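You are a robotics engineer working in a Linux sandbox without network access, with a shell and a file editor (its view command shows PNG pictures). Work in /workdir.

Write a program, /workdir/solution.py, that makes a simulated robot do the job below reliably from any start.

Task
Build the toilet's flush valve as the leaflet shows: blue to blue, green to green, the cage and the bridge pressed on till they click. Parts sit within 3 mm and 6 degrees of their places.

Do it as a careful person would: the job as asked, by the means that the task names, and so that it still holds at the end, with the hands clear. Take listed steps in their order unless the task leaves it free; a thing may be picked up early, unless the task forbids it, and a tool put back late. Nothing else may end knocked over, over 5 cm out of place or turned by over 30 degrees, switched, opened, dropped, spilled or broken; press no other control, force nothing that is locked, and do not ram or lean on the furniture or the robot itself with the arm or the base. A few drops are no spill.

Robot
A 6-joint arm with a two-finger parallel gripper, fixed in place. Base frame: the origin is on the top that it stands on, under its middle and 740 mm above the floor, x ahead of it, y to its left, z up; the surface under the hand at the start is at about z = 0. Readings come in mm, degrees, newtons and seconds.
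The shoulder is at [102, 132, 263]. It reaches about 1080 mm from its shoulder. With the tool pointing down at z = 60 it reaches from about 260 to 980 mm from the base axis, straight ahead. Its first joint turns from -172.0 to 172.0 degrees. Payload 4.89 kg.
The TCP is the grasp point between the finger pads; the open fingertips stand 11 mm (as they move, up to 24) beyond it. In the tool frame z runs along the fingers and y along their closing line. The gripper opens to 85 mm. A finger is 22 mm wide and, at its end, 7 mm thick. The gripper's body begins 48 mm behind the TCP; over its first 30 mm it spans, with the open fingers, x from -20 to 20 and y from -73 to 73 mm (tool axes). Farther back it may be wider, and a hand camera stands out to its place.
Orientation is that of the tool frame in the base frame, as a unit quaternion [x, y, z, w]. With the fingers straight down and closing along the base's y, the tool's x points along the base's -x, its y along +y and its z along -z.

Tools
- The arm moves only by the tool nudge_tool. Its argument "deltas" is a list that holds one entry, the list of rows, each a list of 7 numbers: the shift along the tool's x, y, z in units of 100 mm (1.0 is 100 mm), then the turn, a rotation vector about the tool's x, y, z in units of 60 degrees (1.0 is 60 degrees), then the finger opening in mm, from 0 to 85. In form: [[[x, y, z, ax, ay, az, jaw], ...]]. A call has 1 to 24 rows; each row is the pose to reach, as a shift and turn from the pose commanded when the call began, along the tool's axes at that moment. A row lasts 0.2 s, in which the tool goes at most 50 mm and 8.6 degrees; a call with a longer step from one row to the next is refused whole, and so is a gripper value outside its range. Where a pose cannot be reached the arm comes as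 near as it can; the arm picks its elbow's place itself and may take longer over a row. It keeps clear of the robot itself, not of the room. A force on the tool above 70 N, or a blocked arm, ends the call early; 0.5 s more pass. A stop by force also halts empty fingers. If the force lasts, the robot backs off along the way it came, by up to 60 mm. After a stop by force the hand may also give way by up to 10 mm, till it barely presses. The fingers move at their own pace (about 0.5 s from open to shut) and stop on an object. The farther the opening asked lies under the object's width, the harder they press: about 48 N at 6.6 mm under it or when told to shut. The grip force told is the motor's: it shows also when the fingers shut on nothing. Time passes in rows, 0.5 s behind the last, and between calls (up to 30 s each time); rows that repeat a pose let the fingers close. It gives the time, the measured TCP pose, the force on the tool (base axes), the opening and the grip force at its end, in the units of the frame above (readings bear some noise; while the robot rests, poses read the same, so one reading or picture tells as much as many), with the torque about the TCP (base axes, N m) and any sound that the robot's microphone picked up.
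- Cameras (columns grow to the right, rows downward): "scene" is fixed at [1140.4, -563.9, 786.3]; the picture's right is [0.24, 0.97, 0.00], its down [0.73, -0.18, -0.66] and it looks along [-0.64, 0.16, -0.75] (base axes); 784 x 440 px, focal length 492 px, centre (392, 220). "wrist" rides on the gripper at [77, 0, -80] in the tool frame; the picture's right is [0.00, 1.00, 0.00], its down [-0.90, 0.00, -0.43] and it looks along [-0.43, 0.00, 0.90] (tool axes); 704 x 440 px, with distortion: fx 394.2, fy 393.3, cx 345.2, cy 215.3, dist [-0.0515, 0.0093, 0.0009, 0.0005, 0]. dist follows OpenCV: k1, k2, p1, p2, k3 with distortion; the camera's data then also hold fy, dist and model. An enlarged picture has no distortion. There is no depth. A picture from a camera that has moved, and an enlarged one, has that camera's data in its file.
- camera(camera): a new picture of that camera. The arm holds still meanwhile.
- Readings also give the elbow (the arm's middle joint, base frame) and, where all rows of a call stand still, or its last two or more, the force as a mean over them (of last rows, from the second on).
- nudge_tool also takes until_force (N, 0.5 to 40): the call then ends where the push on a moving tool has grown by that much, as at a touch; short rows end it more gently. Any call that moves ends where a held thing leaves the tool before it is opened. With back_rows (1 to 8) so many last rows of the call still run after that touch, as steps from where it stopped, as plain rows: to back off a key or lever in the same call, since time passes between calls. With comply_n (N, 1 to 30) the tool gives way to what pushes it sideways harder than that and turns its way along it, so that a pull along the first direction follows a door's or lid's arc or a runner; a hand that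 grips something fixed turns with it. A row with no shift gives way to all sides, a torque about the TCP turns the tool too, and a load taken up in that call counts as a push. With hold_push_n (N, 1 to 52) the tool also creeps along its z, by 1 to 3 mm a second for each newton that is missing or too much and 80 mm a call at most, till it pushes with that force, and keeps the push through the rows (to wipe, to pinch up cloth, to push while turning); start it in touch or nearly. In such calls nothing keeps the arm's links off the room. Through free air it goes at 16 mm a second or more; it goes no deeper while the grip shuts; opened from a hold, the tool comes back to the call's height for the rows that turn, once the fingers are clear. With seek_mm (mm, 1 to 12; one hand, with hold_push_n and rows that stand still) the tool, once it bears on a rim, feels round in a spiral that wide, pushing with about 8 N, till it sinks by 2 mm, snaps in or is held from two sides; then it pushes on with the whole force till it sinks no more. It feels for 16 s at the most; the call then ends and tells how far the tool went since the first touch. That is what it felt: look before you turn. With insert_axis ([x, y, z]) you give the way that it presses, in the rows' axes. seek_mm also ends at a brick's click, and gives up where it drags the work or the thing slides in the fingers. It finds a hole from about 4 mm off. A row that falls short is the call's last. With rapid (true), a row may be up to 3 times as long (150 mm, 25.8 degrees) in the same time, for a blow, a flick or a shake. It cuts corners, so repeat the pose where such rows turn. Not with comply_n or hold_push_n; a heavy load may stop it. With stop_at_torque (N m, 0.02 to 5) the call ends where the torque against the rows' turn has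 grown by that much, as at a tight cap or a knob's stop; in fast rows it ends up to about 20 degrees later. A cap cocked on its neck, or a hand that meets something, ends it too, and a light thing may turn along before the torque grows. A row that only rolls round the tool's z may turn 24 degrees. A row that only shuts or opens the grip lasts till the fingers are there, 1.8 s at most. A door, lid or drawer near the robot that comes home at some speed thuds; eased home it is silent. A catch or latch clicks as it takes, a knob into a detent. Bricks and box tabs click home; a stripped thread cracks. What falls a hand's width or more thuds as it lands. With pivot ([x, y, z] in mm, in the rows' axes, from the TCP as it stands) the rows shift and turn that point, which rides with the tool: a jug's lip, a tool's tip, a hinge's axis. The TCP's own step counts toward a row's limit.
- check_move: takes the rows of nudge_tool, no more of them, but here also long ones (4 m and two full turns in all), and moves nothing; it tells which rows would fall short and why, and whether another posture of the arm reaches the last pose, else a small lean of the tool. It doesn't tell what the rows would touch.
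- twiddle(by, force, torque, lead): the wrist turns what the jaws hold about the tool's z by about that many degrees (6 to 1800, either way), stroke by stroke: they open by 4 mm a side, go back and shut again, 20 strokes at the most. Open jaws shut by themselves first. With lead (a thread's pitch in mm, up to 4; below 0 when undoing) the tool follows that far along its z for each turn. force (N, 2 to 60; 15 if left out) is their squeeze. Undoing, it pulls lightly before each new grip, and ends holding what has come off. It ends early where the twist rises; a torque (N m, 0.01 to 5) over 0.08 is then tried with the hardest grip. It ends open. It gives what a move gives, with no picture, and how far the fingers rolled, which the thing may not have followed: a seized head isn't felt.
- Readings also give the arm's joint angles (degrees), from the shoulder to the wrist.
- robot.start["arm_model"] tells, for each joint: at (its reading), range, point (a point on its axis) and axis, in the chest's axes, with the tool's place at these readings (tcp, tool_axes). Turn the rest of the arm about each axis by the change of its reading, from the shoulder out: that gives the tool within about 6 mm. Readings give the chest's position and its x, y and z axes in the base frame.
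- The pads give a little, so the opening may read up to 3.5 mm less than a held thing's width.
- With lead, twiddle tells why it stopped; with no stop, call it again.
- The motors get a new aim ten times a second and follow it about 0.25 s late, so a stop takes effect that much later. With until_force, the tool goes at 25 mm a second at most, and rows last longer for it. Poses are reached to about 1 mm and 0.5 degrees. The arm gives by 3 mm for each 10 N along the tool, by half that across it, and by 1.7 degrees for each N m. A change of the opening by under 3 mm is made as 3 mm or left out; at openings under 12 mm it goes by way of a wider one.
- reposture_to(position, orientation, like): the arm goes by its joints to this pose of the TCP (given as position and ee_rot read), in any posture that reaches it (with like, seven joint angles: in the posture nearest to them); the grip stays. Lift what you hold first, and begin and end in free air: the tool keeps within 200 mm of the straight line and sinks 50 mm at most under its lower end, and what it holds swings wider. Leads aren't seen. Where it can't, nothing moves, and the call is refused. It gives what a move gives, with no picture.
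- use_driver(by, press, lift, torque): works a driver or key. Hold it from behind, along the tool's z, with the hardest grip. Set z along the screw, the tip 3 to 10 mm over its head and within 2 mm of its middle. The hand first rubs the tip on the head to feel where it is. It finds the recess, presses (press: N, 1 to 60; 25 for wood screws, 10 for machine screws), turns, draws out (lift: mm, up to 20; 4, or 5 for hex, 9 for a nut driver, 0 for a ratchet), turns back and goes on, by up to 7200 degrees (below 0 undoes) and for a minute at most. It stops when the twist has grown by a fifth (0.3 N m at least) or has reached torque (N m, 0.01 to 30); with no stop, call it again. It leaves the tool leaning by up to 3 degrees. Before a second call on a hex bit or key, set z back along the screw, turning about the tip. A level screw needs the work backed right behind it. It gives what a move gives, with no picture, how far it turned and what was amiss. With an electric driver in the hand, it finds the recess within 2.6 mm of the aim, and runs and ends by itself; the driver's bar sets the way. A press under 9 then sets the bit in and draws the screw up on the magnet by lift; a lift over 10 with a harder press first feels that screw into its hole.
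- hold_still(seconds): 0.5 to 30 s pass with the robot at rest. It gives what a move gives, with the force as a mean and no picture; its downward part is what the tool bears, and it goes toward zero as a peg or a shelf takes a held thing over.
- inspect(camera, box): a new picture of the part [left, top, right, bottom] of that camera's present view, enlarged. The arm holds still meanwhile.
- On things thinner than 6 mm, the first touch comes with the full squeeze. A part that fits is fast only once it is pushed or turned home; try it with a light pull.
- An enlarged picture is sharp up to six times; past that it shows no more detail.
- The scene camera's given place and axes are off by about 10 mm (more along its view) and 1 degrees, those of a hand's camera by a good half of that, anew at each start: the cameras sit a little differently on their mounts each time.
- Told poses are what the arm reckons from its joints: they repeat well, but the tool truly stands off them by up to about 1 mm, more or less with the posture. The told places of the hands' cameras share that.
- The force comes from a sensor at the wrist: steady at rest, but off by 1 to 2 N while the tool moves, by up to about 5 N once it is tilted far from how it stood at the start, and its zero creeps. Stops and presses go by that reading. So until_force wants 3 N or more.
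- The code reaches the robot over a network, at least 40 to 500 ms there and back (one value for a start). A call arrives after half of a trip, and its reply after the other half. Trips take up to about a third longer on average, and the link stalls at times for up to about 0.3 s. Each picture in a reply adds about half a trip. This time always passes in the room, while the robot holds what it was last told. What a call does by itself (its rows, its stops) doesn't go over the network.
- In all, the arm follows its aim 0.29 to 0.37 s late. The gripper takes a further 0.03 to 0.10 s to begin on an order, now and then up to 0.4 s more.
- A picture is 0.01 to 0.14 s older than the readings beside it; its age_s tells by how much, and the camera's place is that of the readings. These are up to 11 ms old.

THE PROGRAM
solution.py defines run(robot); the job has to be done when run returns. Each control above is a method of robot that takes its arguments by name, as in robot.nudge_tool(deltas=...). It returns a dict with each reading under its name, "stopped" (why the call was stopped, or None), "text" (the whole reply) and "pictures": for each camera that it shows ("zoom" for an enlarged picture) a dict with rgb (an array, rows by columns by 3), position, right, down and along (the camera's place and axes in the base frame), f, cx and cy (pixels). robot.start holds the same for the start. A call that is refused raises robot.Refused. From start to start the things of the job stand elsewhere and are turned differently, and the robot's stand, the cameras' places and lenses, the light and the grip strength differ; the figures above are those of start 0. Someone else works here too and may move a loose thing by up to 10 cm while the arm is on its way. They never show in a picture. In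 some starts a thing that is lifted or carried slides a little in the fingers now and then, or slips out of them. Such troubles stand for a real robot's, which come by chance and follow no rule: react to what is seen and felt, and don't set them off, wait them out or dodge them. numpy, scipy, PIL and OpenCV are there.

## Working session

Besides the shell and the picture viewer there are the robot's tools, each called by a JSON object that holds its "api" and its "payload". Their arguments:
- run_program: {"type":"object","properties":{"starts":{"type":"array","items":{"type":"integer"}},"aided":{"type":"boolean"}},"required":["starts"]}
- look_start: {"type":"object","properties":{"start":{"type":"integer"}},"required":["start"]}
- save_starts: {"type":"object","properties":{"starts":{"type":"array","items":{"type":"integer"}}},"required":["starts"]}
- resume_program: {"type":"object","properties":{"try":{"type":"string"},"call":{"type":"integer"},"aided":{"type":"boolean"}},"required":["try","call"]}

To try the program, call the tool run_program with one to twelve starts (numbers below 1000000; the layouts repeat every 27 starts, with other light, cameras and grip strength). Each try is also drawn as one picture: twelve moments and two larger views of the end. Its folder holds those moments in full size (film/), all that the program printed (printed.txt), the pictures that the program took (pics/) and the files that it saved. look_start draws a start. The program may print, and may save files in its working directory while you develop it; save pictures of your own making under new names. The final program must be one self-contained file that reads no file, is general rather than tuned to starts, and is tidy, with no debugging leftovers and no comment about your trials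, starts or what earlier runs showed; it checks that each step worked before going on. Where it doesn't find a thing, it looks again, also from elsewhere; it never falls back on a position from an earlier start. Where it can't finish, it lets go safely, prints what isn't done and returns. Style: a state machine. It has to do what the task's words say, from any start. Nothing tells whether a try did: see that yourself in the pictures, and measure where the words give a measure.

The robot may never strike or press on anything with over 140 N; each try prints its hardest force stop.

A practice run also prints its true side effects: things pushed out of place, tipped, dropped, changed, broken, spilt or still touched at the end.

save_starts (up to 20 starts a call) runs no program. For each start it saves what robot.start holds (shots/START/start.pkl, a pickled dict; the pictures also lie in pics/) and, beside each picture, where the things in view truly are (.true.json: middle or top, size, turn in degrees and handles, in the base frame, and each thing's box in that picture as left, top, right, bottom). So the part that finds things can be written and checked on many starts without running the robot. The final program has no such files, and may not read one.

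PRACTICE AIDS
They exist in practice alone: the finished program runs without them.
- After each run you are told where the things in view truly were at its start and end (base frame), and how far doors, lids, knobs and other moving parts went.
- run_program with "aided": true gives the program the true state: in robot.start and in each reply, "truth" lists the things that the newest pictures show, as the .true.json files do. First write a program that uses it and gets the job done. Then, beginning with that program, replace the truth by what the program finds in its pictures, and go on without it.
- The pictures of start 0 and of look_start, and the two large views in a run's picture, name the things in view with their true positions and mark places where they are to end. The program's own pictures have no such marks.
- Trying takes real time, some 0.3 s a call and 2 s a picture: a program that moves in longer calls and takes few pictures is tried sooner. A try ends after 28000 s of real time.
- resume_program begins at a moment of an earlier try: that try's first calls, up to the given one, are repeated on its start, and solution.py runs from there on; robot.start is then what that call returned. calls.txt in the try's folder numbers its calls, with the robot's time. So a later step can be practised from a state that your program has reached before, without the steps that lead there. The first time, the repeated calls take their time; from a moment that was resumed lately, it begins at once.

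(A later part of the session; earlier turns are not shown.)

```bash
cd /workdir; cat dev/src/10_*.py dev/src/20_*.py
```

```text
import itertools
from functools import cache, cached_property

import cv2
import numpy as np
from scipy.spatial.transform import Rotation

X, Y, Z = np.eye(3)
TABLE, TAN, RED, BLUE, GREEN, GREY, ANY = range(7)
LIKENESS = np.eye(7)  # rows: a surface's colour, columns: how it shows; shaded blue and green look dull
LIKENESS[BLUE, GREY] = LIKENESS[GREEN, TABLE] = 0.4


# ---------------------------------------------------------------- geometry

def norm(v):
    return np.linalg.norm(v, axis=-1)


def unit(v):
    v = np.asarray(v, float)
    return v / (norm(v)[..., None] + 1e-12)


def frame(shift=(0, 0, 0), turn=(0, 0, 0)):
    """A pose from a shift and a rotation vector."""
    pose = np.eye(4)
    pose[:3, :3] = cv2.Rodrigues(np.radians(np.asarray(turn, float)))[0]
    pose[:3, 3] = shift
    return pose


def turn_of(pose):
    return Rotation.from_matrix(pose[:3, :3]).as_rotvec(degrees=True)


def inverse(pose):
    back = np.eye(4)
    back[:3, :3] = pose[:3, :3].T
    back[:3, 3] = -pose[:3, 3] @ pose[:3, :3]
    return back


def carry(pose, points):
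    return np.asarray(points) @ pose[:3, :3].T + pose[:3, 3]


def raised(pose, by):
    return frame(by * Z) @ pose


def angle(a, b):
    return np.degrees(np.arccos(np.clip(unit(a) @ unit(b), -1, 1)))


def spread(low, high, step):
    """Evenly spaced values from low to high, no more than a step apart."""
    return np.linspace(low, high, int(np.ceil(abs(high - low) / step)) + 1)


class Shape:
    """A body of turned pieces and boxes, with the edges that a camera can see on it."""

    def __init__(self, grain=4.0):
        self.grain = grain
        self.bands, self.drums, self.boxes, self.curves = [], [], [], []

    def ring(self, r, z, x=0.0, y=0.0):
        a = np.linspace(0, 2 * np.pi, int(np.clip(2.5 * r, 12, 48)), endpoint=False)
        c, s = np.cos(a), np.sin(a)
        self.curves.append((np.c_[x + r * c, y + r * s, z + 0 * a], np.c_[-s, c, 0 * a]))
        return self

    def line(self, *corners):
        for a, b in zip(np.array(corners, float), np.array(corners[1:], float)):
            n = int(np.clip(norm(b - a) / 3, 2, 24))
            self.curves.append((a + (np.arange(n)[:, None] + 0.5) / n * (b - a), np.tile(unit(b - a), (n, 1))))
        return self

    def turned(self, colour, profile, x=0.0, y=0.0):
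        """A piece turned about an axis along z; the profile lists (radius, z)."""
        self.bands += [(x, y, *a, *b, colour) for a, b in zip(profile, profile[1:])]
        radii, heights = np.array(profile).T
        self.drums.append((x, y, radii.max(), heights.min(), heights.max()))
        for r, z in dict.fromkeys(profile):
            if r > 0:
                self.ring(r, z, x, y)
        return self

    def box(self, colour, low, high, pose=np.eye(4), edged=True):
        low, high = np.minimum(low, high), np.maximum(low, high)
        self.boxes.append((pose @ frame((low + high) / 2), (high - low) / 2, colour))
        for axis, pick in itertools.product(range(3 * edged), itertools.product((0, 1), repeat=2)):
            self.line(*(carry(pose, np.where(np.insert(pick, axis, end), high, low)) for end in (0, 1)))
        return self

    def joined(self, other, shift):
        """A new shape: this one together with the other, shifted."""
        both, (dx, dy, dz) = Shape(self.grain), shift
        both.bands = self.bands + [(x + dx, y + dy, r0, z0 + dz, r1, z1 + dz, colour)
                                   for x, y, r0, z0, r1, z1, colour in other.bands]
        both.boxes = self.boxes + [(frame(shift) @ pose, half, colour) for pose, half, colour in other.boxes]
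        both.curves = self.curves + [(points + shift, tangents) for points, tangents in other.curves]
        return both

    @cached_property
    def skin(self):
        """Points all over the surface."""
        points = []
        for x, y, r0, z0, r1, z1, _ in self.bands:
            for t in spread(0, 1, self.grain / np.hypot(r1 - r0, z1 - z0)):
                r = r0 + t * (r1 - r0)
                a = spread(0, 2 * np.pi, self.grain / (r + 1))[1:]
                points.append(np.c_[x + r * np.cos(a), y + r * np.sin(a), z0 + t * (z1 - z0) + 0 * a])
        for pose, half, _ in self.boxes:
            grid = np.stack(np.meshgrid(*(spread(-h, h, self.grain) for h in half)), -1).reshape(-1, 3)
            points.append(carry(pose, grid[np.isclose(np.abs(grid), half).any(1)]))
        return np.vstack(points)

    @cached_property
    def middle(self):
        return (self.skin.min(0) + self.skin.max(0)) / 2

    @cached_property
    def radius(self):
        return norm(self.skin - self.middle).max()

    @cached_property
    def colours(self):
        return sorted({piece[-1] for piece in self.bands + self.boxes} - {ANY})

    def gap(self, points):
        """The least distance from the body to these points, below zero if one lies inside."""
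        excess = [np.c_[np.hypot(points[:, 0] - x, points[:, 1] - y) - r,
                        np.maximum(z0 - points[:, 2], points[:, 2] - z1)] for x, y, r, z0, z1 in self.drums]
        excess += [np.abs((points - pose[:3, 3]) @ pose[:3, :3]) - half for pose, half, _ in self.boxes]
        return min((norm(np.maximum(e, 0)) + np.minimum(e.max(1), 0)).min(initial=np.inf) for e in excess)

    def outline(self, eye):
        """Points and directions along all edges, with the flanks of cylinders as seen from the eye."""
        curves = list(self.curves)
        for x, y, r0, z0, r1, z1, _ in self.bands:
            if r0 == r1:
                n = int(np.clip(abs(z1 - z0) / 2.5, 1, 20))
                z = z0 + (np.arange(n) + 0.5) / n * (z1 - z0)
                toward = np.arctan2(eye[1] - y, eye[0] - x)
                half = np.arccos(r0 / max(r0, np.hypot(eye[0] - x, eye[1] - y)))
                for a in (toward - half, toward + half):
                    curves.append((np.c_[x + r0 * np.cos(a) + 0 * z, y + r0 * np.sin(a) + 0 * z, z], np.tile(Z, (n, 1))))
        return [np.vstack(column) for column in zip(*curves)]

    def cast(self, eye, rays):
        """How far each ray goes until it meets the body, and the colour there (-1 for a miss)."""
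        depths, colours = np.full(len(rays), np.inf), np.full(len(rays), -1)
        reach = self.middle - eye
        near = np.flatnonzero(reach @ reach - (rays @ reach) ** 2 < (self.radius + 1) ** 2)
        if not len(near):
            return depths, colours
        rays, depth, seen = rays[near] + 1e-9, depths[near], colours[near]

        def keep(t, hit, colour):
            hit &= (t > 0) & (t < depth)
            depth[hit], seen[hit] = t[hit], colour

        dx, dy, dz = rays.T
        for x, y, r0, z0, r1, z1, colour in self.bands:
            ex, ey, ez = eye - (x, y, z0)
            if z0 == z1:
                t = -ez / dz
                r = np.hypot(ex + t * dx, ey + t * dy)
                keep(t, (r - r0) * (r - r1) <= 0, colour)
                continue
            k = (r1 - r0) / (z1 - z0)
            a = dx * dx + dy * dy - (k * dz) ** 2
            b = ex * dx + ey * dy - (r0 + k * ez) * k * dz
            root = b * b - a * (ex * ex + ey * ey - (r0 + k * ez) ** 2)
            for sign in (-1, 1):
                t = (sign * np.sqrt(np.abs(root)) - b) / a
                z = ez + t * dz
                keep(t, (root > 0) & (z * (z - z1 + z0) <= 0), colour)
        for pose, half, colour in self.boxes:
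            way = pose[:3, :3].T @ rays.T
            centre, span = ((pose[:3, 3] - eye) @ pose[:3, :3])[:, None] / way, half[:, None] / np.abs(way)
            t = (centre - span).max(0)
            keep(t, t <= (centre + span).min(0), colour)
        depths[near], colours[near] = depth, seen
        return depths, colours


# ---------------------------------------------------------------- what things look like

ROD, ROD_TOP, TRAY_FLOOR = 58.0, 126.0, 4.0
TRAY = np.array([114.0, 134.0])
FLIP = frame(turn=180 * Y)
CAMERA = frame((76.87, 0, -79.8), -25.45 * Y) @ frame(turn=90 * Z)
BOARD = frame((0, -96.5, 3), 62 * X)
PRINTED_SEAL = carry(BOARD, (3, 233, 0))


def base_shape():
    shape = Shape().box(GREY, (-85, -55, 0), (85, 55, 10.5)).box(GREY, (-70, -8.75, 10.5), (70, 8.75, 17))
    shape.turned(GREY, [(32, 10.5), (32, 17.7), (24.4, 17.7)])
    shape.turned(GREY, [(24.4, 17.7), (24.4, 28.7), (23.4, 29.7), (14.5, 29.7)])
    shape.turned(GREY, [(14.5, 29.7), (14.5, 35), (13.5, 36), (11.3, 36), (10.3, 35), (10.3, 12)])
    for side, colour, top in ((-1, BLUE, 40), (1, GREEN, 66)):
        shape.turned(GREY, [(4, 17), (4, 124), (2.8, ROD_TOP), (0, ROD_TOP)], side * ROD)
        shape.turned(colour, [(4, top - 6), (8.5, top - 6), (8.5, top), (4, top)], side * ROD)
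        shape.box(colour, (side * 38, -47, 10.5), (side * 78, -33, 10.6))
    return shape


def seal_shape():
    return Shape().turned(RED, [(15, 0), (24, 0), (24, 9), (15, 9), (15, 0)])


def tube_shape():
    shape = Shape().turned(GREY, [(0, 0), (9, 0), (9, 13)])
    shape.turned(GREY, [(9, 13), (23, 13), (23, 17), (12, 17)])
    return shape.turned(GREY, [(12, 17), (12, 75), (11, 76), (9.3, 76), (9.3, 17), (0, 17)])


def cage_shape():
    shape = Shape().turned(GREY, [(25.5, 12), (25.5, 0), (28.5, 0), (28.5, 12)]).turned(ANY, [(28.5, 12), (28.5, 42)])
    return shape.turned(GREY, [(28.5, 42), (28.5, 86), (12.7, 86), (12.7, 82), (25.5, 82), (25.5, 42)])


def float_shape(colour):
    return Shape().turned(colour, [(6.5, 0), (18.5, 0), (18.5, 28), (6.5, 28), (4.5, 26), (4.5, 2), (6.5, 0)])


def bridge_shape():
    shape = Shape().box(GREY, (-65.6, -19, 0), (65.6, 19, 10))
    shape.box(GREY, (-39.7, -19, 10), (39.7, 19, 36))
    shape.box(ANY, (-39.71, -19.01, 25.5), (39.71, 19.01, 36.01), edged=False)
    for side, colour, bore in ((-1, BLUE, 14.15), (1, GREEN, 10.1)):
        shape.box(colour, (side * 65.6, -19, 0), (side * 72, 19, 10))
        shape.ring(4.45, 10, side * ROD).ring(4.45, 0, side * ROD).ring(bore, 36, side * 20)
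    return shape


def button_shape(colour, r, dot):
    shape = Shape(3).turned(colour, [(0, 0), (2.5, 0), (2.5, 14.5)])
    shape.turned(colour, [(2.5, 14.5), (r, 14.5), (r, 25.8)])
    shape.turned(ANY, [(r, 25.8), (r, 34.5)]).turned(GREY, [(r, 34.5), (dot, 35)])
    return shape.turned(colour, [(dot, 35), (0, 35)])


def tip_of(opening):
    """How far the fingertips stand beyond the TCP."""
    return -32.7 + 57 * np.sqrt(1 - (0.643 - (85 - opening) / 114) ** 2)


@cache
def hand_shape(opening):
    """The gripper and its camera, in the tool's frame."""
    tip, pad = tip_of(opening), opening / 2
    shape = Shape().turned(ANY, [(0, -82), (41, -82), (41, -200), (0, -200)])
    shape.box(ANY, (-21, -40, -90), (21, 40, -58)).box(ANY, (-56, -18, -116), (-30, 18, -70))
    shape.box(ANY, (30, -7, -120), (70, 7, -90)).box(ANY, (59, -15, -112), (99, 15, -75))
    for side in (-1, 1):
        shape.box(ANY, (-11, side * pad, tip - 38), (11, side * (pad + 7.5), tip))
        shape.box(ANY, (-13.5, side * (pad + 5), tip - 50), (13.5, side * (pad + 15), tip - 18))
        shape.box(ANY, (-14, side * (pad + 5), tip - 58), (14, side * (pad + 22), tip - 37))
        shape.box(ANY, (-14, side * (pad + 5), -92), (14, side * max(pad + 31, 61), tip - 44))
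        lean = np.degrees(np.arcsin((pad - 5.5) / 57.5))
        shape.box(ANY, (-19.5, -5, 0), (19.5, 5, 62), frame((0, side * 13.2, -77.5), -side * lean * X))
    return shape


def tray_shape():
    shape = Shape()
    for turn, (a, b) in itertools.product((0, 180), (TRAY, TRAY[::-1])):
        pose = frame(turn=(turn + 90 * (a > b)) * Z)
        shape.box(TAN, (a - 3.6, -b, TRAY_FLOOR), (a - 0.4, b, 14), pose, edged=False)
        for x, z in ((a - 3.6, 14), (a - 0.4, 14), (a - 0.4, 0)):
            shape.line(*carry(pose, [(x, 12 - b, z), (x, b - 12, z)]))
    return shape.box(TAN, (*-TRAY, 0), (*TRAY, TRAY_FLOOR), edged=False)


def with_body_holders(shape):
    shape.turned(TAN, [(24, 4), (24, 18), (10.8, 18), (10.8, 4)], -45, 69.5)
    return shape.turned(TAN, [(13.5, 4), (13.5, 9), (0, 9)], 45, -50)


def with_top_holders(shape):
    shape.box(TAN, (-4.4, -21.5, 4), (80.2, 12.3, 21)).ring(3, 21, 15.4, -4.6).ring(3, 21, 60.4, -4.6)
    return shape.box(TAN, (35.2, 55.3, 4), (44.7, 114.7, 13)).box(TAN, (-35.2, 55.3, 4), (-44.7, 114.7, 13))


def leaflet_shape():
    shape = Shape().box(ANY, (-210, 0, -3), (210, 297, 0), BOARD).box(GREY, (-210, -92, 0), (210, 96.5, 3))
    return shape.line(*carry(BOARD, [(81, 13, 0), (188, 13, 0), (188, 82, 0), (81, 82, 0), (81, 13, 0)]))


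def stand_shape():
    """The robot's own pedestal and mast."""
    shape = Shape().box(ANY, (-112, -217, 55), (152, 142, 102)).turned(ANY, [(100, 0), (100, 55)])
    return shape.turned(ANY, [(30, 100), (30, 500)], -75, -165)
```

```bash
cd /workdir; cat dev/src/30_*.py dev/src/40_*.py
```

```text
# ---------------------------------------------------------------- seeing

class Estimate:
    """A pose, and how far it may be off along and about its own axes."""

    def __init__(self, pose, doubt=(0,) * 6):
        self.pose, self.doubt = pose, doubt


class Thing(Estimate):
    """A shape at a pose, which it has had since the view with the given number."""

    def __init__(self, shape, pose=None, doubt=(0,) * 6, since=0):
        super().__init__(pose, doubt)
        self.shape, self.since, self.resting, self.perch = shape, since, False, 0

    def floor(self, point):
        """The height at which this thing bears what stands at the point."""
        return 0.0

    @property
    def middle(self):
        return carry(self.pose, self.shape.middle)


def sample(image, pixels, how=cv2.INTER_LINEAR):
    pixels = pixels.astype(np.float32)
    return cv2.remap(image, pixels[..., 0], pixels[..., 1], how, borderMode=cv2.BORDER_REPLICATE)


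class Camera(Estimate):
    """How a camera truly sits against its told pose, and the tint of its pictures."""

    def __init__(self):
        super().__init__(np.eye(4), (8, 8, 8, 1, 1, 1))
        self.tint = 0.07

    def colours(self, rgb, whole):
        tone = np.log(cv2.GaussianBlur(rgb.astype(np.float32), (0, 0), 0.8) + 12)
        warm, green = tone @ (0.53, 0.32, -0.85), tone @ (-0.85, 1.38, -0.53)
        top = (green > 0.08) & (green < 0.2) & (np.abs(warm) < 0.3)
        if whole and top.mean() > 0.1:
            self.tint = np.median(warm[top])
        warm -= self.tint
        tests = [green < -0.25, green > 0.3, warm < -0.27, green > 0.065, warm > 0.17]
        return np.select(tests, [RED, GREEN, BLUE, TABLE, TAN], GREY).astype(np.uint8)


class View:
    """One picture, with the place from which it was taken."""

    def __init__(self, picture, camera, number, whole=True):
        self.camera, self.number, self.hand = camera, number, []
        self.told = frame(picture["position"])
        axes = np.column_stack([picture[key] for key in ("right", "down", "along")])
        self.told[:3, :3] = Rotation.from_matrix(axes).as_matrix()
        self.slip = Estimate(np.eye(4))
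        self.f, self.centre = picture["f"], np.array([picture["cx"], picture["cy"]]) - 0.5
        self.size = np.array(picture["rgb"].shape[1::-1])
        self.tone = cv2.GaussianBlur(np.log(picture["rgb"].astype(np.float32) + 25), (0, 0), 0.8)
        self.colours = camera.colours(picture["rgb"], whole)

    @property
    def pose(self):
        return self.told @ self.camera.pose @ self.slip.pose

    def project(self, points):
        """Pixels of points given in the camera's frame."""
        return points[..., :2] / np.maximum(points[..., 2:], 1) * self.f + self.centre

    def pixels(self, points):
        return self.project(carry(inverse(self.pose), points))

    def shows(self, pixels, border=3):
        return ((pixels >= border) & (pixels < self.size - border)).all(-1)

    def rays(self, pixels):
        flat = (pixels - self.centre) / self.f
        return unit(np.concatenate([flat, np.ones_like(flat[..., :1])], -1)) @ self.pose[:3, :3].T

    def on_level(self, pixels, z):
        """Where the rays through these pixels meet a level plane."""
        eye, rays = self.pose[:3, 3], self.rays(pixels)
        return eye + rays * (z - eye[2]) / np.minimum(rays[..., 2:], -0.05)

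    def cast(self, things, rays):
        """Depth and colour of the nearest of the things along each ray."""
        depths, colours = np.full(len(rays), np.inf), np.full(len(rays), -1)
        eye = self.pose[:3, 3]
        for thing in things:
            depth, colour = thing.shape.cast(carry(inverse(thing.pose), eye), rays @ thing.pose[:3, :3])
            nearer = depth < depths
            depths[nearer], colours[nearer] = depth[nearer], colour[nearer]
        return depths, colours

    def present(self, scenery):
        return self.hand + [thing for thing in scenery if thing.since <= self.number]

    def outline(self, thing, scenery):
        """The thing's edge points that this view can show, and the share of the unhidden ones that they make up."""
        eye = self.pose[:3, 3]
        own_eye = carry(inverse(thing.pose), eye)
        points, tangents = thing.shape.outline(own_eye)
        span, sideways = norm(points - own_eye), np.cross(unit(points - own_eye), tangents)
        depths = [thing.shape.cast(own_eye, unit(points + s * unit(sideways) - own_eye))[0] for s in (-0.15, 0.15)]
        open_ = (np.maximum(*depths) > span - 0.6) & (np.minimum(*depths) > span - 4) & (norm(sideways) > 0.2)
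        placed = carry(thing.pose, points)
        seen = np.flatnonzero(open_ & self.shows(self.pixels(placed)))
        others = [other for other in self.present(scenery) if other is not thing]
        seen = seen[self.cast(others, unit(placed[seen] - eye))[0] > span[seen] - 2.5]
        return points[seen], tangents[seen], len(seen) / max(1, open_.sum())

    def edges(self, pixels, normals, blur):
        """How far along each normal the picture has an edge, and how sure that is."""
        t = spread(-3 * blur, 3 * blur, max(0.5, blur / 6))
        step = t[1] - t[0]
        line, across = pixels[:, None] + t[:, None] * normals[:, None], max(1.0, step) * normals[:, None]
        slope = norm(sample(self.tone, line + across) - sample(self.tone, line - across))
        before, at, after = slope[:, :-2], slope[:, 1:-1], slope[:, 2:]
        offset = t[1:-1] + step * np.clip(0.5 * (before - after) / np.minimum(before - 2 * at + after, -1e-6), -1, 1)
        weight = (at >= before) * (at > after) * np.clip(at - 0.04, 0, 0.4) * np.exp(-0.5 * (offset / blur) ** 2)
        total = weight.sum(1)
        return (weight * offset).sum(1) / (total + 1e-9), total / (total + 0.05)

    def misfit(self, thing, points, tangents, tolerance):
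        """Weighted offsets of the outline from the picture's edges, and how they change with both poses."""
        relative = inverse(self.pose) @ thing.pose
        seen = carry(relative, points)
        pixels, scale = self.project(seen), seen[:, 2] / self.f
        normals = unit((self.project(carry(relative, points + 0.1 * tangents)) - pixels)[:, ::-1] * (-1, 1))
        blur = max(0.9, tolerance / np.median(scale))
        offset, sure = self.edges(pixels, normals, blur)
        slope = np.c_[normals, -(normals * seen[:, :2]).sum(1) / seen[:, 2]]
        own = slope @ relative[:3, :3]
        weight = np.sqrt(sure) / np.maximum(blur * scale, 0.5)
        by_thing = np.c_[own, np.radians(np.cross(points, own))] * weight[:, None]
        by_camera = -np.c_[slope, np.radians(np.cross(seen, slope))] * weight[:, None]
        swell = (own * (points - thing.shape.middle)).sum(1) / thing.shape.radius * weight
        swell /= np.sqrt(swell @ swell + 1 / (0.45 * blur * np.median(scale)) ** 2)
        return offset * scale * weight, by_thing, by_camera, swell, sure.mean()

    def unexplained(self, scenery):
        """The picture's colours, with ANY wherever a known thing accounts for them."""
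        pixels = np.stack(np.meshgrid(*(np.arange(2.0, n + 2, 4) for n in self.size)), -1)
        known = self.cast(self.present(scenery), self.rays(pixels.reshape(-1, 2)))[1].reshape(pixels.shape[:2])
        colours = self.colours.copy()
        for colour in (TAN, RED, BLUE, GREEN, GREY, ANY):
            mask = cv2.dilate((known == colour).astype(np.uint8), np.ones((3, 3), np.uint8))
            mask = cv2.resize(mask, tuple(self.size), interpolation=cv2.INTER_NEAREST) > 0
            colours[mask & ((colours == colour) | (colour == ANY))] = ANY
        return colours

    def match(self, colours, shape, poses, slack):
        """Slides the shape, in each of these poses at one spot, over the colours: (score, pose) where it fits best."""
        middle = carry(inverse(self.pose) @ poses[0], shape.middle)
        centre, cell = self.project(middle), shape.radius / 16 * self.f * norm(middle) / middle[2] ** 2

        def grid(cells, parts):
            steps = (np.arange((2 * cells + 1) * parts) + 0.5) / parts - cells - 0.5
            return centre + cell * np.stack(np.meshgrid(steps, steps), -1)

        fine = grid(19 + slack, 3)
        seen = np.where(self.shows(fine, 0), sample(colours, fine, cv2.INTER_NEAREST), ANY)
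        layers = np.dstack([LIKENESS[colour, seen] for colour in shape.colours] + [seen != ANY]).astype(np.float32)
        layers = cv2.resize(layers, None, fx=1 / 3, fy=1 / 3, interpolation=cv2.INTER_AREA)
        rays, found = self.rays(grid(19, 1).reshape(-1, 2)), []
        for pose in poses:
            stencil = self.cast([Thing(shape, pose)], rays)[1].reshape(39, 39)
            inside = np.dstack([stencil == colour for colour in shape.colours]).astype(np.float32)
            rim = (cv2.dilate((stencil >= 0).astype(np.uint8), np.ones((5, 5), np.uint8)) > 0) & (stencil < 0)
            inside *= np.where(np.array(shape.colours) == GREY, 1, 3)
            inside /= inside.sum() + 1e-6
            around = rim / (rim.sum() + 1e-6) - (stencil == ANY) / ((stencil >= 0).sum() + 1e-6) / 2
            kernel = np.dstack([2 * inside - around[..., None], -inside.sum(2)]).astype(np.float32)
            _, score, _, at = cv2.minMaxLoc(cv2.matchTemplate(layers, kernel, cv2.TM_CCORR))
            at = centre + cell * (np.array(at) - slack)
            here = carry(pose, shape.middle)
            found.append((score, frame(self.on_level(at, here[2]) - here) @ pose))
        return found

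    def on_table(self, points):
        """Whether the foot of each point lies within the table's outline in this picture."""
        pixels = self.pixels(np.reshape(points, (-1, np.shape(points)[-2], 3)) * (1, 1, 0))
        return ((sample(self.table, pixels, cv2.INTER_NEAREST) > 0) & self.shows(pixels)).reshape(np.shape(points)[:-1])

    @cached_property
    def table(self):
        mask = cv2.morphologyEx((self.colours == TABLE).astype(np.uint8), cv2.MORPH_OPEN, np.ones((7, 7), np.uint8))
        _, labels, stats, _ = cv2.connectedComponentsWithStats(mask)
        if len(stats) < 2 or self.hand:
            return np.ones_like(mask)
        main = np.isin(labels, 1 + np.flatnonzero(stats[1:, 4] > 0.25 * stats[1:, 4].max())).astype(np.uint8)
        return cv2.fillConvexPoly(np.zeros_like(mask), cv2.convexHull(cv2.findNonZero(main)), 1)

    def patches(self, colours, shape):
        """The middles of patches on the table that have the shape's colours and about its size."""
        cell = shape.radius / 5
        spots = np.stack(np.meshgrid(np.arange(-500, 1150, cell), np.arange(-1150, 1150, cell), [15]), -1)[:, :, 0]
        pixels = self.pixels(spots)
        within = self.on_table(spots)

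        def cover(wanted, reach):
            mask = cv2.blur(np.isin(colours, wanted).astype(np.float32), (3, 3))
            return cv2.GaussianBlur(sample(mask, pixels) * self.shows(pixels), (0, 0), reach)

        strength = (cover(shape.colours, 2) - 0.8 * cover(shape.colours, 6)) * within
        if len(shape.colours) > 1:
            strength *= cover(shape.colours[:-1], 4) > 0.002
        found = []
        while len(found) < 7 and strength.max() > 0.03:
            found.append(spots[np.unravel_index(strength.argmax(), strength.shape)])
            strength[norm(spots - found[-1]) < shape.radius] = 0
        return found

    def guesses(self, shape, rests, scenery):
        """Resting poses in which the shape would account for unexplained colours, the likeliest first."""
        colours, found = self.unexplained(scenery), []
        for spot in self.patches(colours, shape):
            for rest in rests:
                middle = carry(rest, shape.middle)
                place = self.on_level(self.pixels(spot), middle[2] + floor_at(spot, scenery))
                yaws = [0] if abs(rest[2, 2]) > 0.99 and not shape.boxes else range(0, 360, 15)
                poses = [frame(place, yaw * Z) @ frame(-middle) @ rest for yaw in yaws]
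                found += sorted(self.match(colours, shape, poses, 14), key=first, reverse=True)[:2]
        turned = []
        for _, pose in sorted(found, key=first, reverse=True)[:24]:
            middle = carry(pose, shape.middle)
            poses = [frame(middle, turn * Z) @ frame(-middle) @ pose for turn in (0, -5, 5, -10, 10)]
            turned.append(max(self.match(colours, shape, poses, 4), key=first))
        distinct, least = [], max([0.3] + [score for score, _ in turned]) - 0.5
        for score, pose in sorted(turned, key=first, reverse=True):
            if score > least and not any(alike(shape, pose, other, shape.radius / 10, 8) for other in distinct):
                distinct.append(pose)
        return distinct[:10]

    def agreement(self, thing, scenery):
        """How much of the thing's outline is in sight, and how well edges and colours bear it out."""
        points, tangents, share = self.outline(thing, scenery)
        if len(points) <= 8:
            return 0.0, 0.0
        pixels = self.pixels(carry(thing.pose, thing.shape.skin[::1 + len(thing.shape.skin) // 600]))
        rays = self.rays(pixels[self.shows(pixels)])
        depth, expected = self.cast([thing], rays)
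        others = [other for other in self.present(scenery) if other is not thing]
        seen = self.colours[tuple(np.round(pixels[self.shows(pixels)]).astype(int).T[::-1])]
        weight = (depth < self.cast(others, rays)[0] + 2) * (expected >= 0) * np.where(expected < GREY, 3, expected == GREY)
        colour = (weight @ LIKENESS[expected, seen] + 1) / (weight.sum() + 1)
        return share, self.misfit(thing, points, tangents, 0.3)[-1] * (0.5 + 0.5 * colour)


def first(pair):
    return pair[0]


def alike(shape, a, b, shift, turn):
    """Whether two poses of a shape differ by less than this; a roll about its axis doesn't count for a round one."""
    off = norm(turn_of(inverse(a) @ b)) if shape.boxes else angle(a[:3, 2], b[:3, 2])
    return off < turn and norm(carry(a, shape.middle) - carry(b, shape.middle)) < shift


def floor_at(point, scenery):
    return max([0.0] + [thing.floor(point) for thing in scenery])


def rests_of(shape, tilts):
    """The shape's poses on the floor in each of these tilts."""
    return [frame(-carry(frame(turn=tilt), shape.skin)[:, 2].min() * Z, tilt) for tilt in tilts]


def adjust(things, views, scenery, tolerances, cameras=(), fixed=()):
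    """Shifts the things, and the cameras if given, until their outlines lie on the edges in all views."""
    for view in views:
        view.slip.pose = np.eye(4)
        view.slip.doubt = np.repeat((0.3, 0.05), 3) * (1 if cameras or view is not views[-1] else 0.2)
    loose = [*things, *cameras, *(view.slip for view in views)]
    slots = {estimate: np.arange(6) + 6 * i for i, estimate in enumerate(loose)}
    firmness = 1 / (np.concatenate([np.multiply(each.doubt, each not in fixed) for each in loose]) + 1e-4) ** 2
    drift = np.zeros(len(firmness))
    for i, tolerance in enumerate(tolerances):
        if i % 4 == 0:
            outlines = [(view, thing, *view.outline(thing, scenery)[:2]) for view in views for thing in things
                        if thing.since <= view.number]
        normal, pull = np.diag(firmness), -firmness * drift
        for view, thing, points, tangents in outlines:
            if len(points) > 8:
                offset, by_thing, by_camera, swell, _ = view.misfit(thing, points, tangents, tolerance)
                movers = [view.slip] + [view.camera] * (view.camera in cameras)
                columns = np.hstack([by_thing] + [by_camera] * len(movers))
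                slot = np.concatenate([slots[estimate] for estimate in [thing] + movers])
                telling = columns - np.outer(swell, swell @ columns)
                normal[np.ix_(slot, slot)] += telling.T @ columns
                pull[slot] += telling.T @ offset
        for thing in things:
            if thing.resting:
                up = thing.pose[2, :3]
                foot = thing.shape.skin[np.argmin(thing.shape.skin @ up)]
                spot = carry(thing.pose, foot)
                above = spot[2] - floor_at(spot, scenery)
                if not 0 < above < thing.perch:
                    row = np.r_[up, np.radians(np.cross(foot, up))] / 2
                    normal[np.ix_(slots[thing], slots[thing])] += np.outer(row, row)
                    pull[slots[thing]] += row * (np.clip(above, 0, thing.perch) - above) / 2
        step = np.linalg.solve(normal, pull)
        drift += step
        for estimate, slot in slots.items():
            estimate.pose = estimate.pose @ frame(*step[slot].reshape(2, 3))


# ---------------------------------------------------------------- what is known of the bench

LEVEL = (8, 8, 0, 0, 0, 8)
FINE = (1.5, 1, 0.7, 0.5, 0.4, 0.3)
GOOD = 0.42


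class Fixture(Thing):
    """A thing that stands on the table and is not to be moved."""

    def __init__(self, name, shape):
        super().__init__(shape, doubt=LEVEL)
        self.name, self.rests = name, [np.eye(4)]


class Tray(Fixture):
    def __init__(self):
        super().__init__("tray", tray_shape())

    def floor(self, point):
        return TRAY_FLOOR * (np.abs(carry(inverse(self.pose), point)[:2]) < TRAY).all()


class Part(Thing):
    """A piece of the valve."""

    seat = None  # its foot on the base when it is fitted
    entry = 0  # the height of its foot at which it meets the valve
    grips = ()  # where it is taken: (turn of the closing line from its y, width, lowest z, highest z, half breadth)
    squeeze = 6  # how far under its width the fingers close
    lean = 60  # how far the hand may lean while it fits the part
    drop = 0  # how far the part may be left to slide home
    press = None  # the opening of the fingers that press it till it clicks
    tilts = (0 * Y, 90 * Y, 180 * Y)  # the ways in which it can lie
    wobble = 5  # how far askew of those it may be
    perch = 0  # how far above the floor a rim or a holder may bear it
    stands = True  # whether it can be put down upright
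    reversible = False  # whether it is the same upside down

    def __init__(self, name, shape, **traits):
        super().__init__(shape)
        vars(self).update(traits, name=name, fitted=False)
        self.rests = rests_of(shape, self.tilts) + [frame(0.7 * self.perch * Z)] * (self.perch > 5)
        self.set_down(None, 0)

    def set_down(self, pose, since):
        self.pose, self.since, self.resting = pose, since, True
        self.doubt = (6, 6, 6, self.wobble, self.wobble, self.wobble * bool(self.shape.boxes))


def valve_parts():
    """The parts in the leaflet's order."""
    a_float = dict(entry=ROD_TOP, grips=[(0, 37, 0, 28, 0)], tilts=(0 * Y, 90 * Y), wobble=2, reversible=True)
    a_button = dict(entry=140, squeeze=5, lean=80, drop=8, wobble=1.5, perch=4, stands=False)
    return [
        Part("seal", seal_shape(), seat=(0, 0, 30), entry=36, grips=[(0, 48, 0, 9, 0)], squeeze=2.5, lean=35, drop=2,
             tilts=(0 * Y, 90 * Y), wobble=8, reversible=True),
        Part("overflow tube", tube_shape(), seat=(0, 0, 26), entry=39, grips=[(0, 24, 30, 76, 0)],
             tilts=(0 * Y, 100.5 * Y, 48 * Y, 180 * Y), perch=1),
        Part("cage", cage_shape(), seat=(0, 0, 18), entry=102, grips=[(0, 57, 44, 86, 0)], squeeze=7, press=34),
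        Part("blue float", float_shape(BLUE), seat=(-ROD, 0, 40), **a_float),
        Part("green float", float_shape(GREEN), seat=(ROD, 0, 66), **a_float),
        Part("bridge", bridge_shape(), seat=(0, 0, 104), entry=ROD_TOP, squeeze=7, press=0,
             grips=[(0, 38, 2, 36, 0), (180, 38, 2, 36, 0), (90, 79.4, 12, 36, 17), (270, 79.4, 12, 36, 17)],
             tilts=(0 * X, 90 * X, -90 * X, 180 * X, 25 * X, -25 * X, 10 * Y, -10 * Y), wobble=8, perch=14),
        Part("blue button", button_shape(BLUE, 13.35, 5.4), seat=(-20, 0, 116), grips=[(0, 26.7, 15, 35, 0)], **a_button),
        Part("green button", button_shape(GREEN, 9.3, 3.85), seat=(20, 0, 116), grips=[(0, 18.6, 15, 35, 0)], **a_button),
    ]


class Bench:
    """All pictures so far, and the poses of the things that they show. A thing that isn't found has no pose."""

    def __init__(self):
        self.views, self.wrist_camera, self.scene_camera = [], Camera(), Camera()
        self.base, self.leaflet = Fixture("base", base_shape()), Fixture("leaflet", leaflet_shape())
        self.trays = [Tray(), Tray()]
        self.parts = valve_parts()
        self.stand = Thing(stand_shape(), np.eye(4))

    @property
    def scenery(self):
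        return placed(self.stand, self.base, self.leaflet, *self.trays, *self.parts)

    def add(self, picture, camera):
        self.views.append(View(picture, camera, len(self.views)))
        return self.views[-1]

    def witnesses(self, thing, most=4):
        """The newest wrist views that show the thing as it now stands."""
        return [view for view in self.views if view.camera is self.wrist_camera and view.number >= thing.since
                and view.shows(view.pixels(thing.middle), -thing.shape.radius)][-most:]

    def rating(self, thing, views):
        shares, marks = np.reshape([view.agreement(thing, self.scenery) for view in views], (-1, 2)).T
        return shares @ marks / (shares.sum() + 0.15)

    def candidates(self, thing, view, poses=None):
        """(rating, pose) of likely places of the thing in this view, the best first."""
        kept, thing.pose = thing.pose, None
        found = []
        for thing.pose in poses or view.guesses(thing.shape, thing.rests, self.scenery):
            adjust([thing], [view], self.scenery, np.geomspace(thing.shape.radius / 40 + 1, 0.5, 16))
            found.append((self.rating(thing, [view]), thing.pose))
        thing.pose = kept
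        return sorted(found, key=first, reverse=True)

    def find(self, thing, views, poses=None):
        """Searches the views for the thing, and tells whether it was found."""
        thing.pose, best = None, (GOOD, None)
        found = [pair for view in views for pair in self.candidates(thing, view, poses)]
        for _, thing.pose in sorted(found, key=first, reverse=True)[:6]:
            witnesses = self.witnesses(thing) or views
            adjust([thing], witnesses, self.scenery, (2, 2) + FINE)
            best = max(best, (self.rating(thing, witnesses), thing.pose), key=first)
        thing.pose = best[1]
        return thing.pose is not None

    def bare(self, points):
        """Whether a picture shows nothing but the table at all these points."""
        for view in self.views:
            pixels = view.pixels(points)
            if view.shows(pixels).all() and (sample(view.colours, pixels[None], cv2.INTER_NEAREST) == TABLE).all():
                return True
        return False

    def sketch(self, view):
        """Finds the large things roughly."""
        for thing in (self.base, *self.trays):
            if thing.pose is None:
                self.find(thing, [view])
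        if self.leaflet.pose is None and self.base.pose is not None:
            self.find(self.leaflet, [view], self.leaflet_poses(view))

    def leaflet_poses(self, view):
        """Poses in which the leaflet faces the base and has its printed seal on a red blob."""
        _, _, stats, middles = cv2.connectedComponentsWithStats((view.colours == RED).astype(np.uint8))
        poses = []
        for pixel, error in itertools.product(middles[1:][stats[1:, 4] > 20], (-24, -12, 0, 12, 24)):
            spot = view.on_level(pixel, PRINTED_SEAL[2] + error) - error * Z
            x, y, _ = spot - self.base.middle
            if 180 < np.hypot(x, y) < 500:
                facing = np.degrees(np.arctan2(-x, y))
                poses += [frame(spot, (facing + off) * Z) @ frame(-PRINTED_SEAL) for off in range(-18, 19, 6)]
        return poses

    def calibrate(self, views):
        """Works out from views of the base how the wrist camera sits, and with it where the large things stand."""
        base, rough = self.base, self.base.pose
        base.doubt = (8, 8, 8, 0.5, 0.5, 8)
        found = [(view, *pair) for view in views for pair in self.candidates(base, view)[:1] if pair[0] > GOOD]
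        base.doubt = LEVEL
        if len(found) < 3:
            return False
        terms = np.vstack([np.c_[-view.told[:3, :3], X, Y] for view, _, _ in found])
        solved = np.linalg.lstsq(terms, np.concatenate([pose[:3, 3] for _, _, pose in found]), rcond=0.02)[0]
        self.wrist_camera.pose = frame(solved[:3])
        base.pose = frame((*solved[3:], 0), turn_of(found[-1][2]) * Z)
        adjust([base], views, [], (4, 3, 3, 2, 2) + FINE + FINE[-2:], [self.wrist_camera])
        if self.rating(base, views) < GOOD:
            base.pose, self.wrist_camera.pose = rough, np.eye(4)
            return False
        shift = frame(base.pose[:3, 3] - rough[:3, 3])
        for thing in placed(self.leaflet, *self.trays):
            thing.pose = shift @ thing.pose
        scene = self.views[0]
        self.scene_camera.pose = inverse(scene.told) @ shift @ scene.told
        return True

    def settle(self):
        """Fits the large things and both cameras to all views together, and tells the trays apart by their holders."""
        things = placed(self.base, self.leaflet, *self.trays)
        for thing in things[1:]:
            adjust([thing], self.witnesses(thing), things, np.geomspace(8, 1, 12))
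        adjust(things, self.views[:1], things, np.geomspace(6, 1, 8), [self.scene_camera], fixed=things)
        adjust(things, self.views, things, FINE, [self.wrist_camera, self.scene_camera])
        for tray in placed(*self.trays):
            options = [(self.rating(Thing(holders(Shape()), pose), self.witnesses(tray)), holders, pose)
                       for holders in (with_body_holders, with_top_holders)
                       for pose in (tray.pose, tray.pose @ frame(turn=180 * Z))]
            _, holders, tray.pose = max(options, key=first)
            tray.shape = holders(tray_shape())
            tray.options = [o[0] for o in options]


def placed(*things):
    return [thing for thing in things if thing.pose is not None]
```

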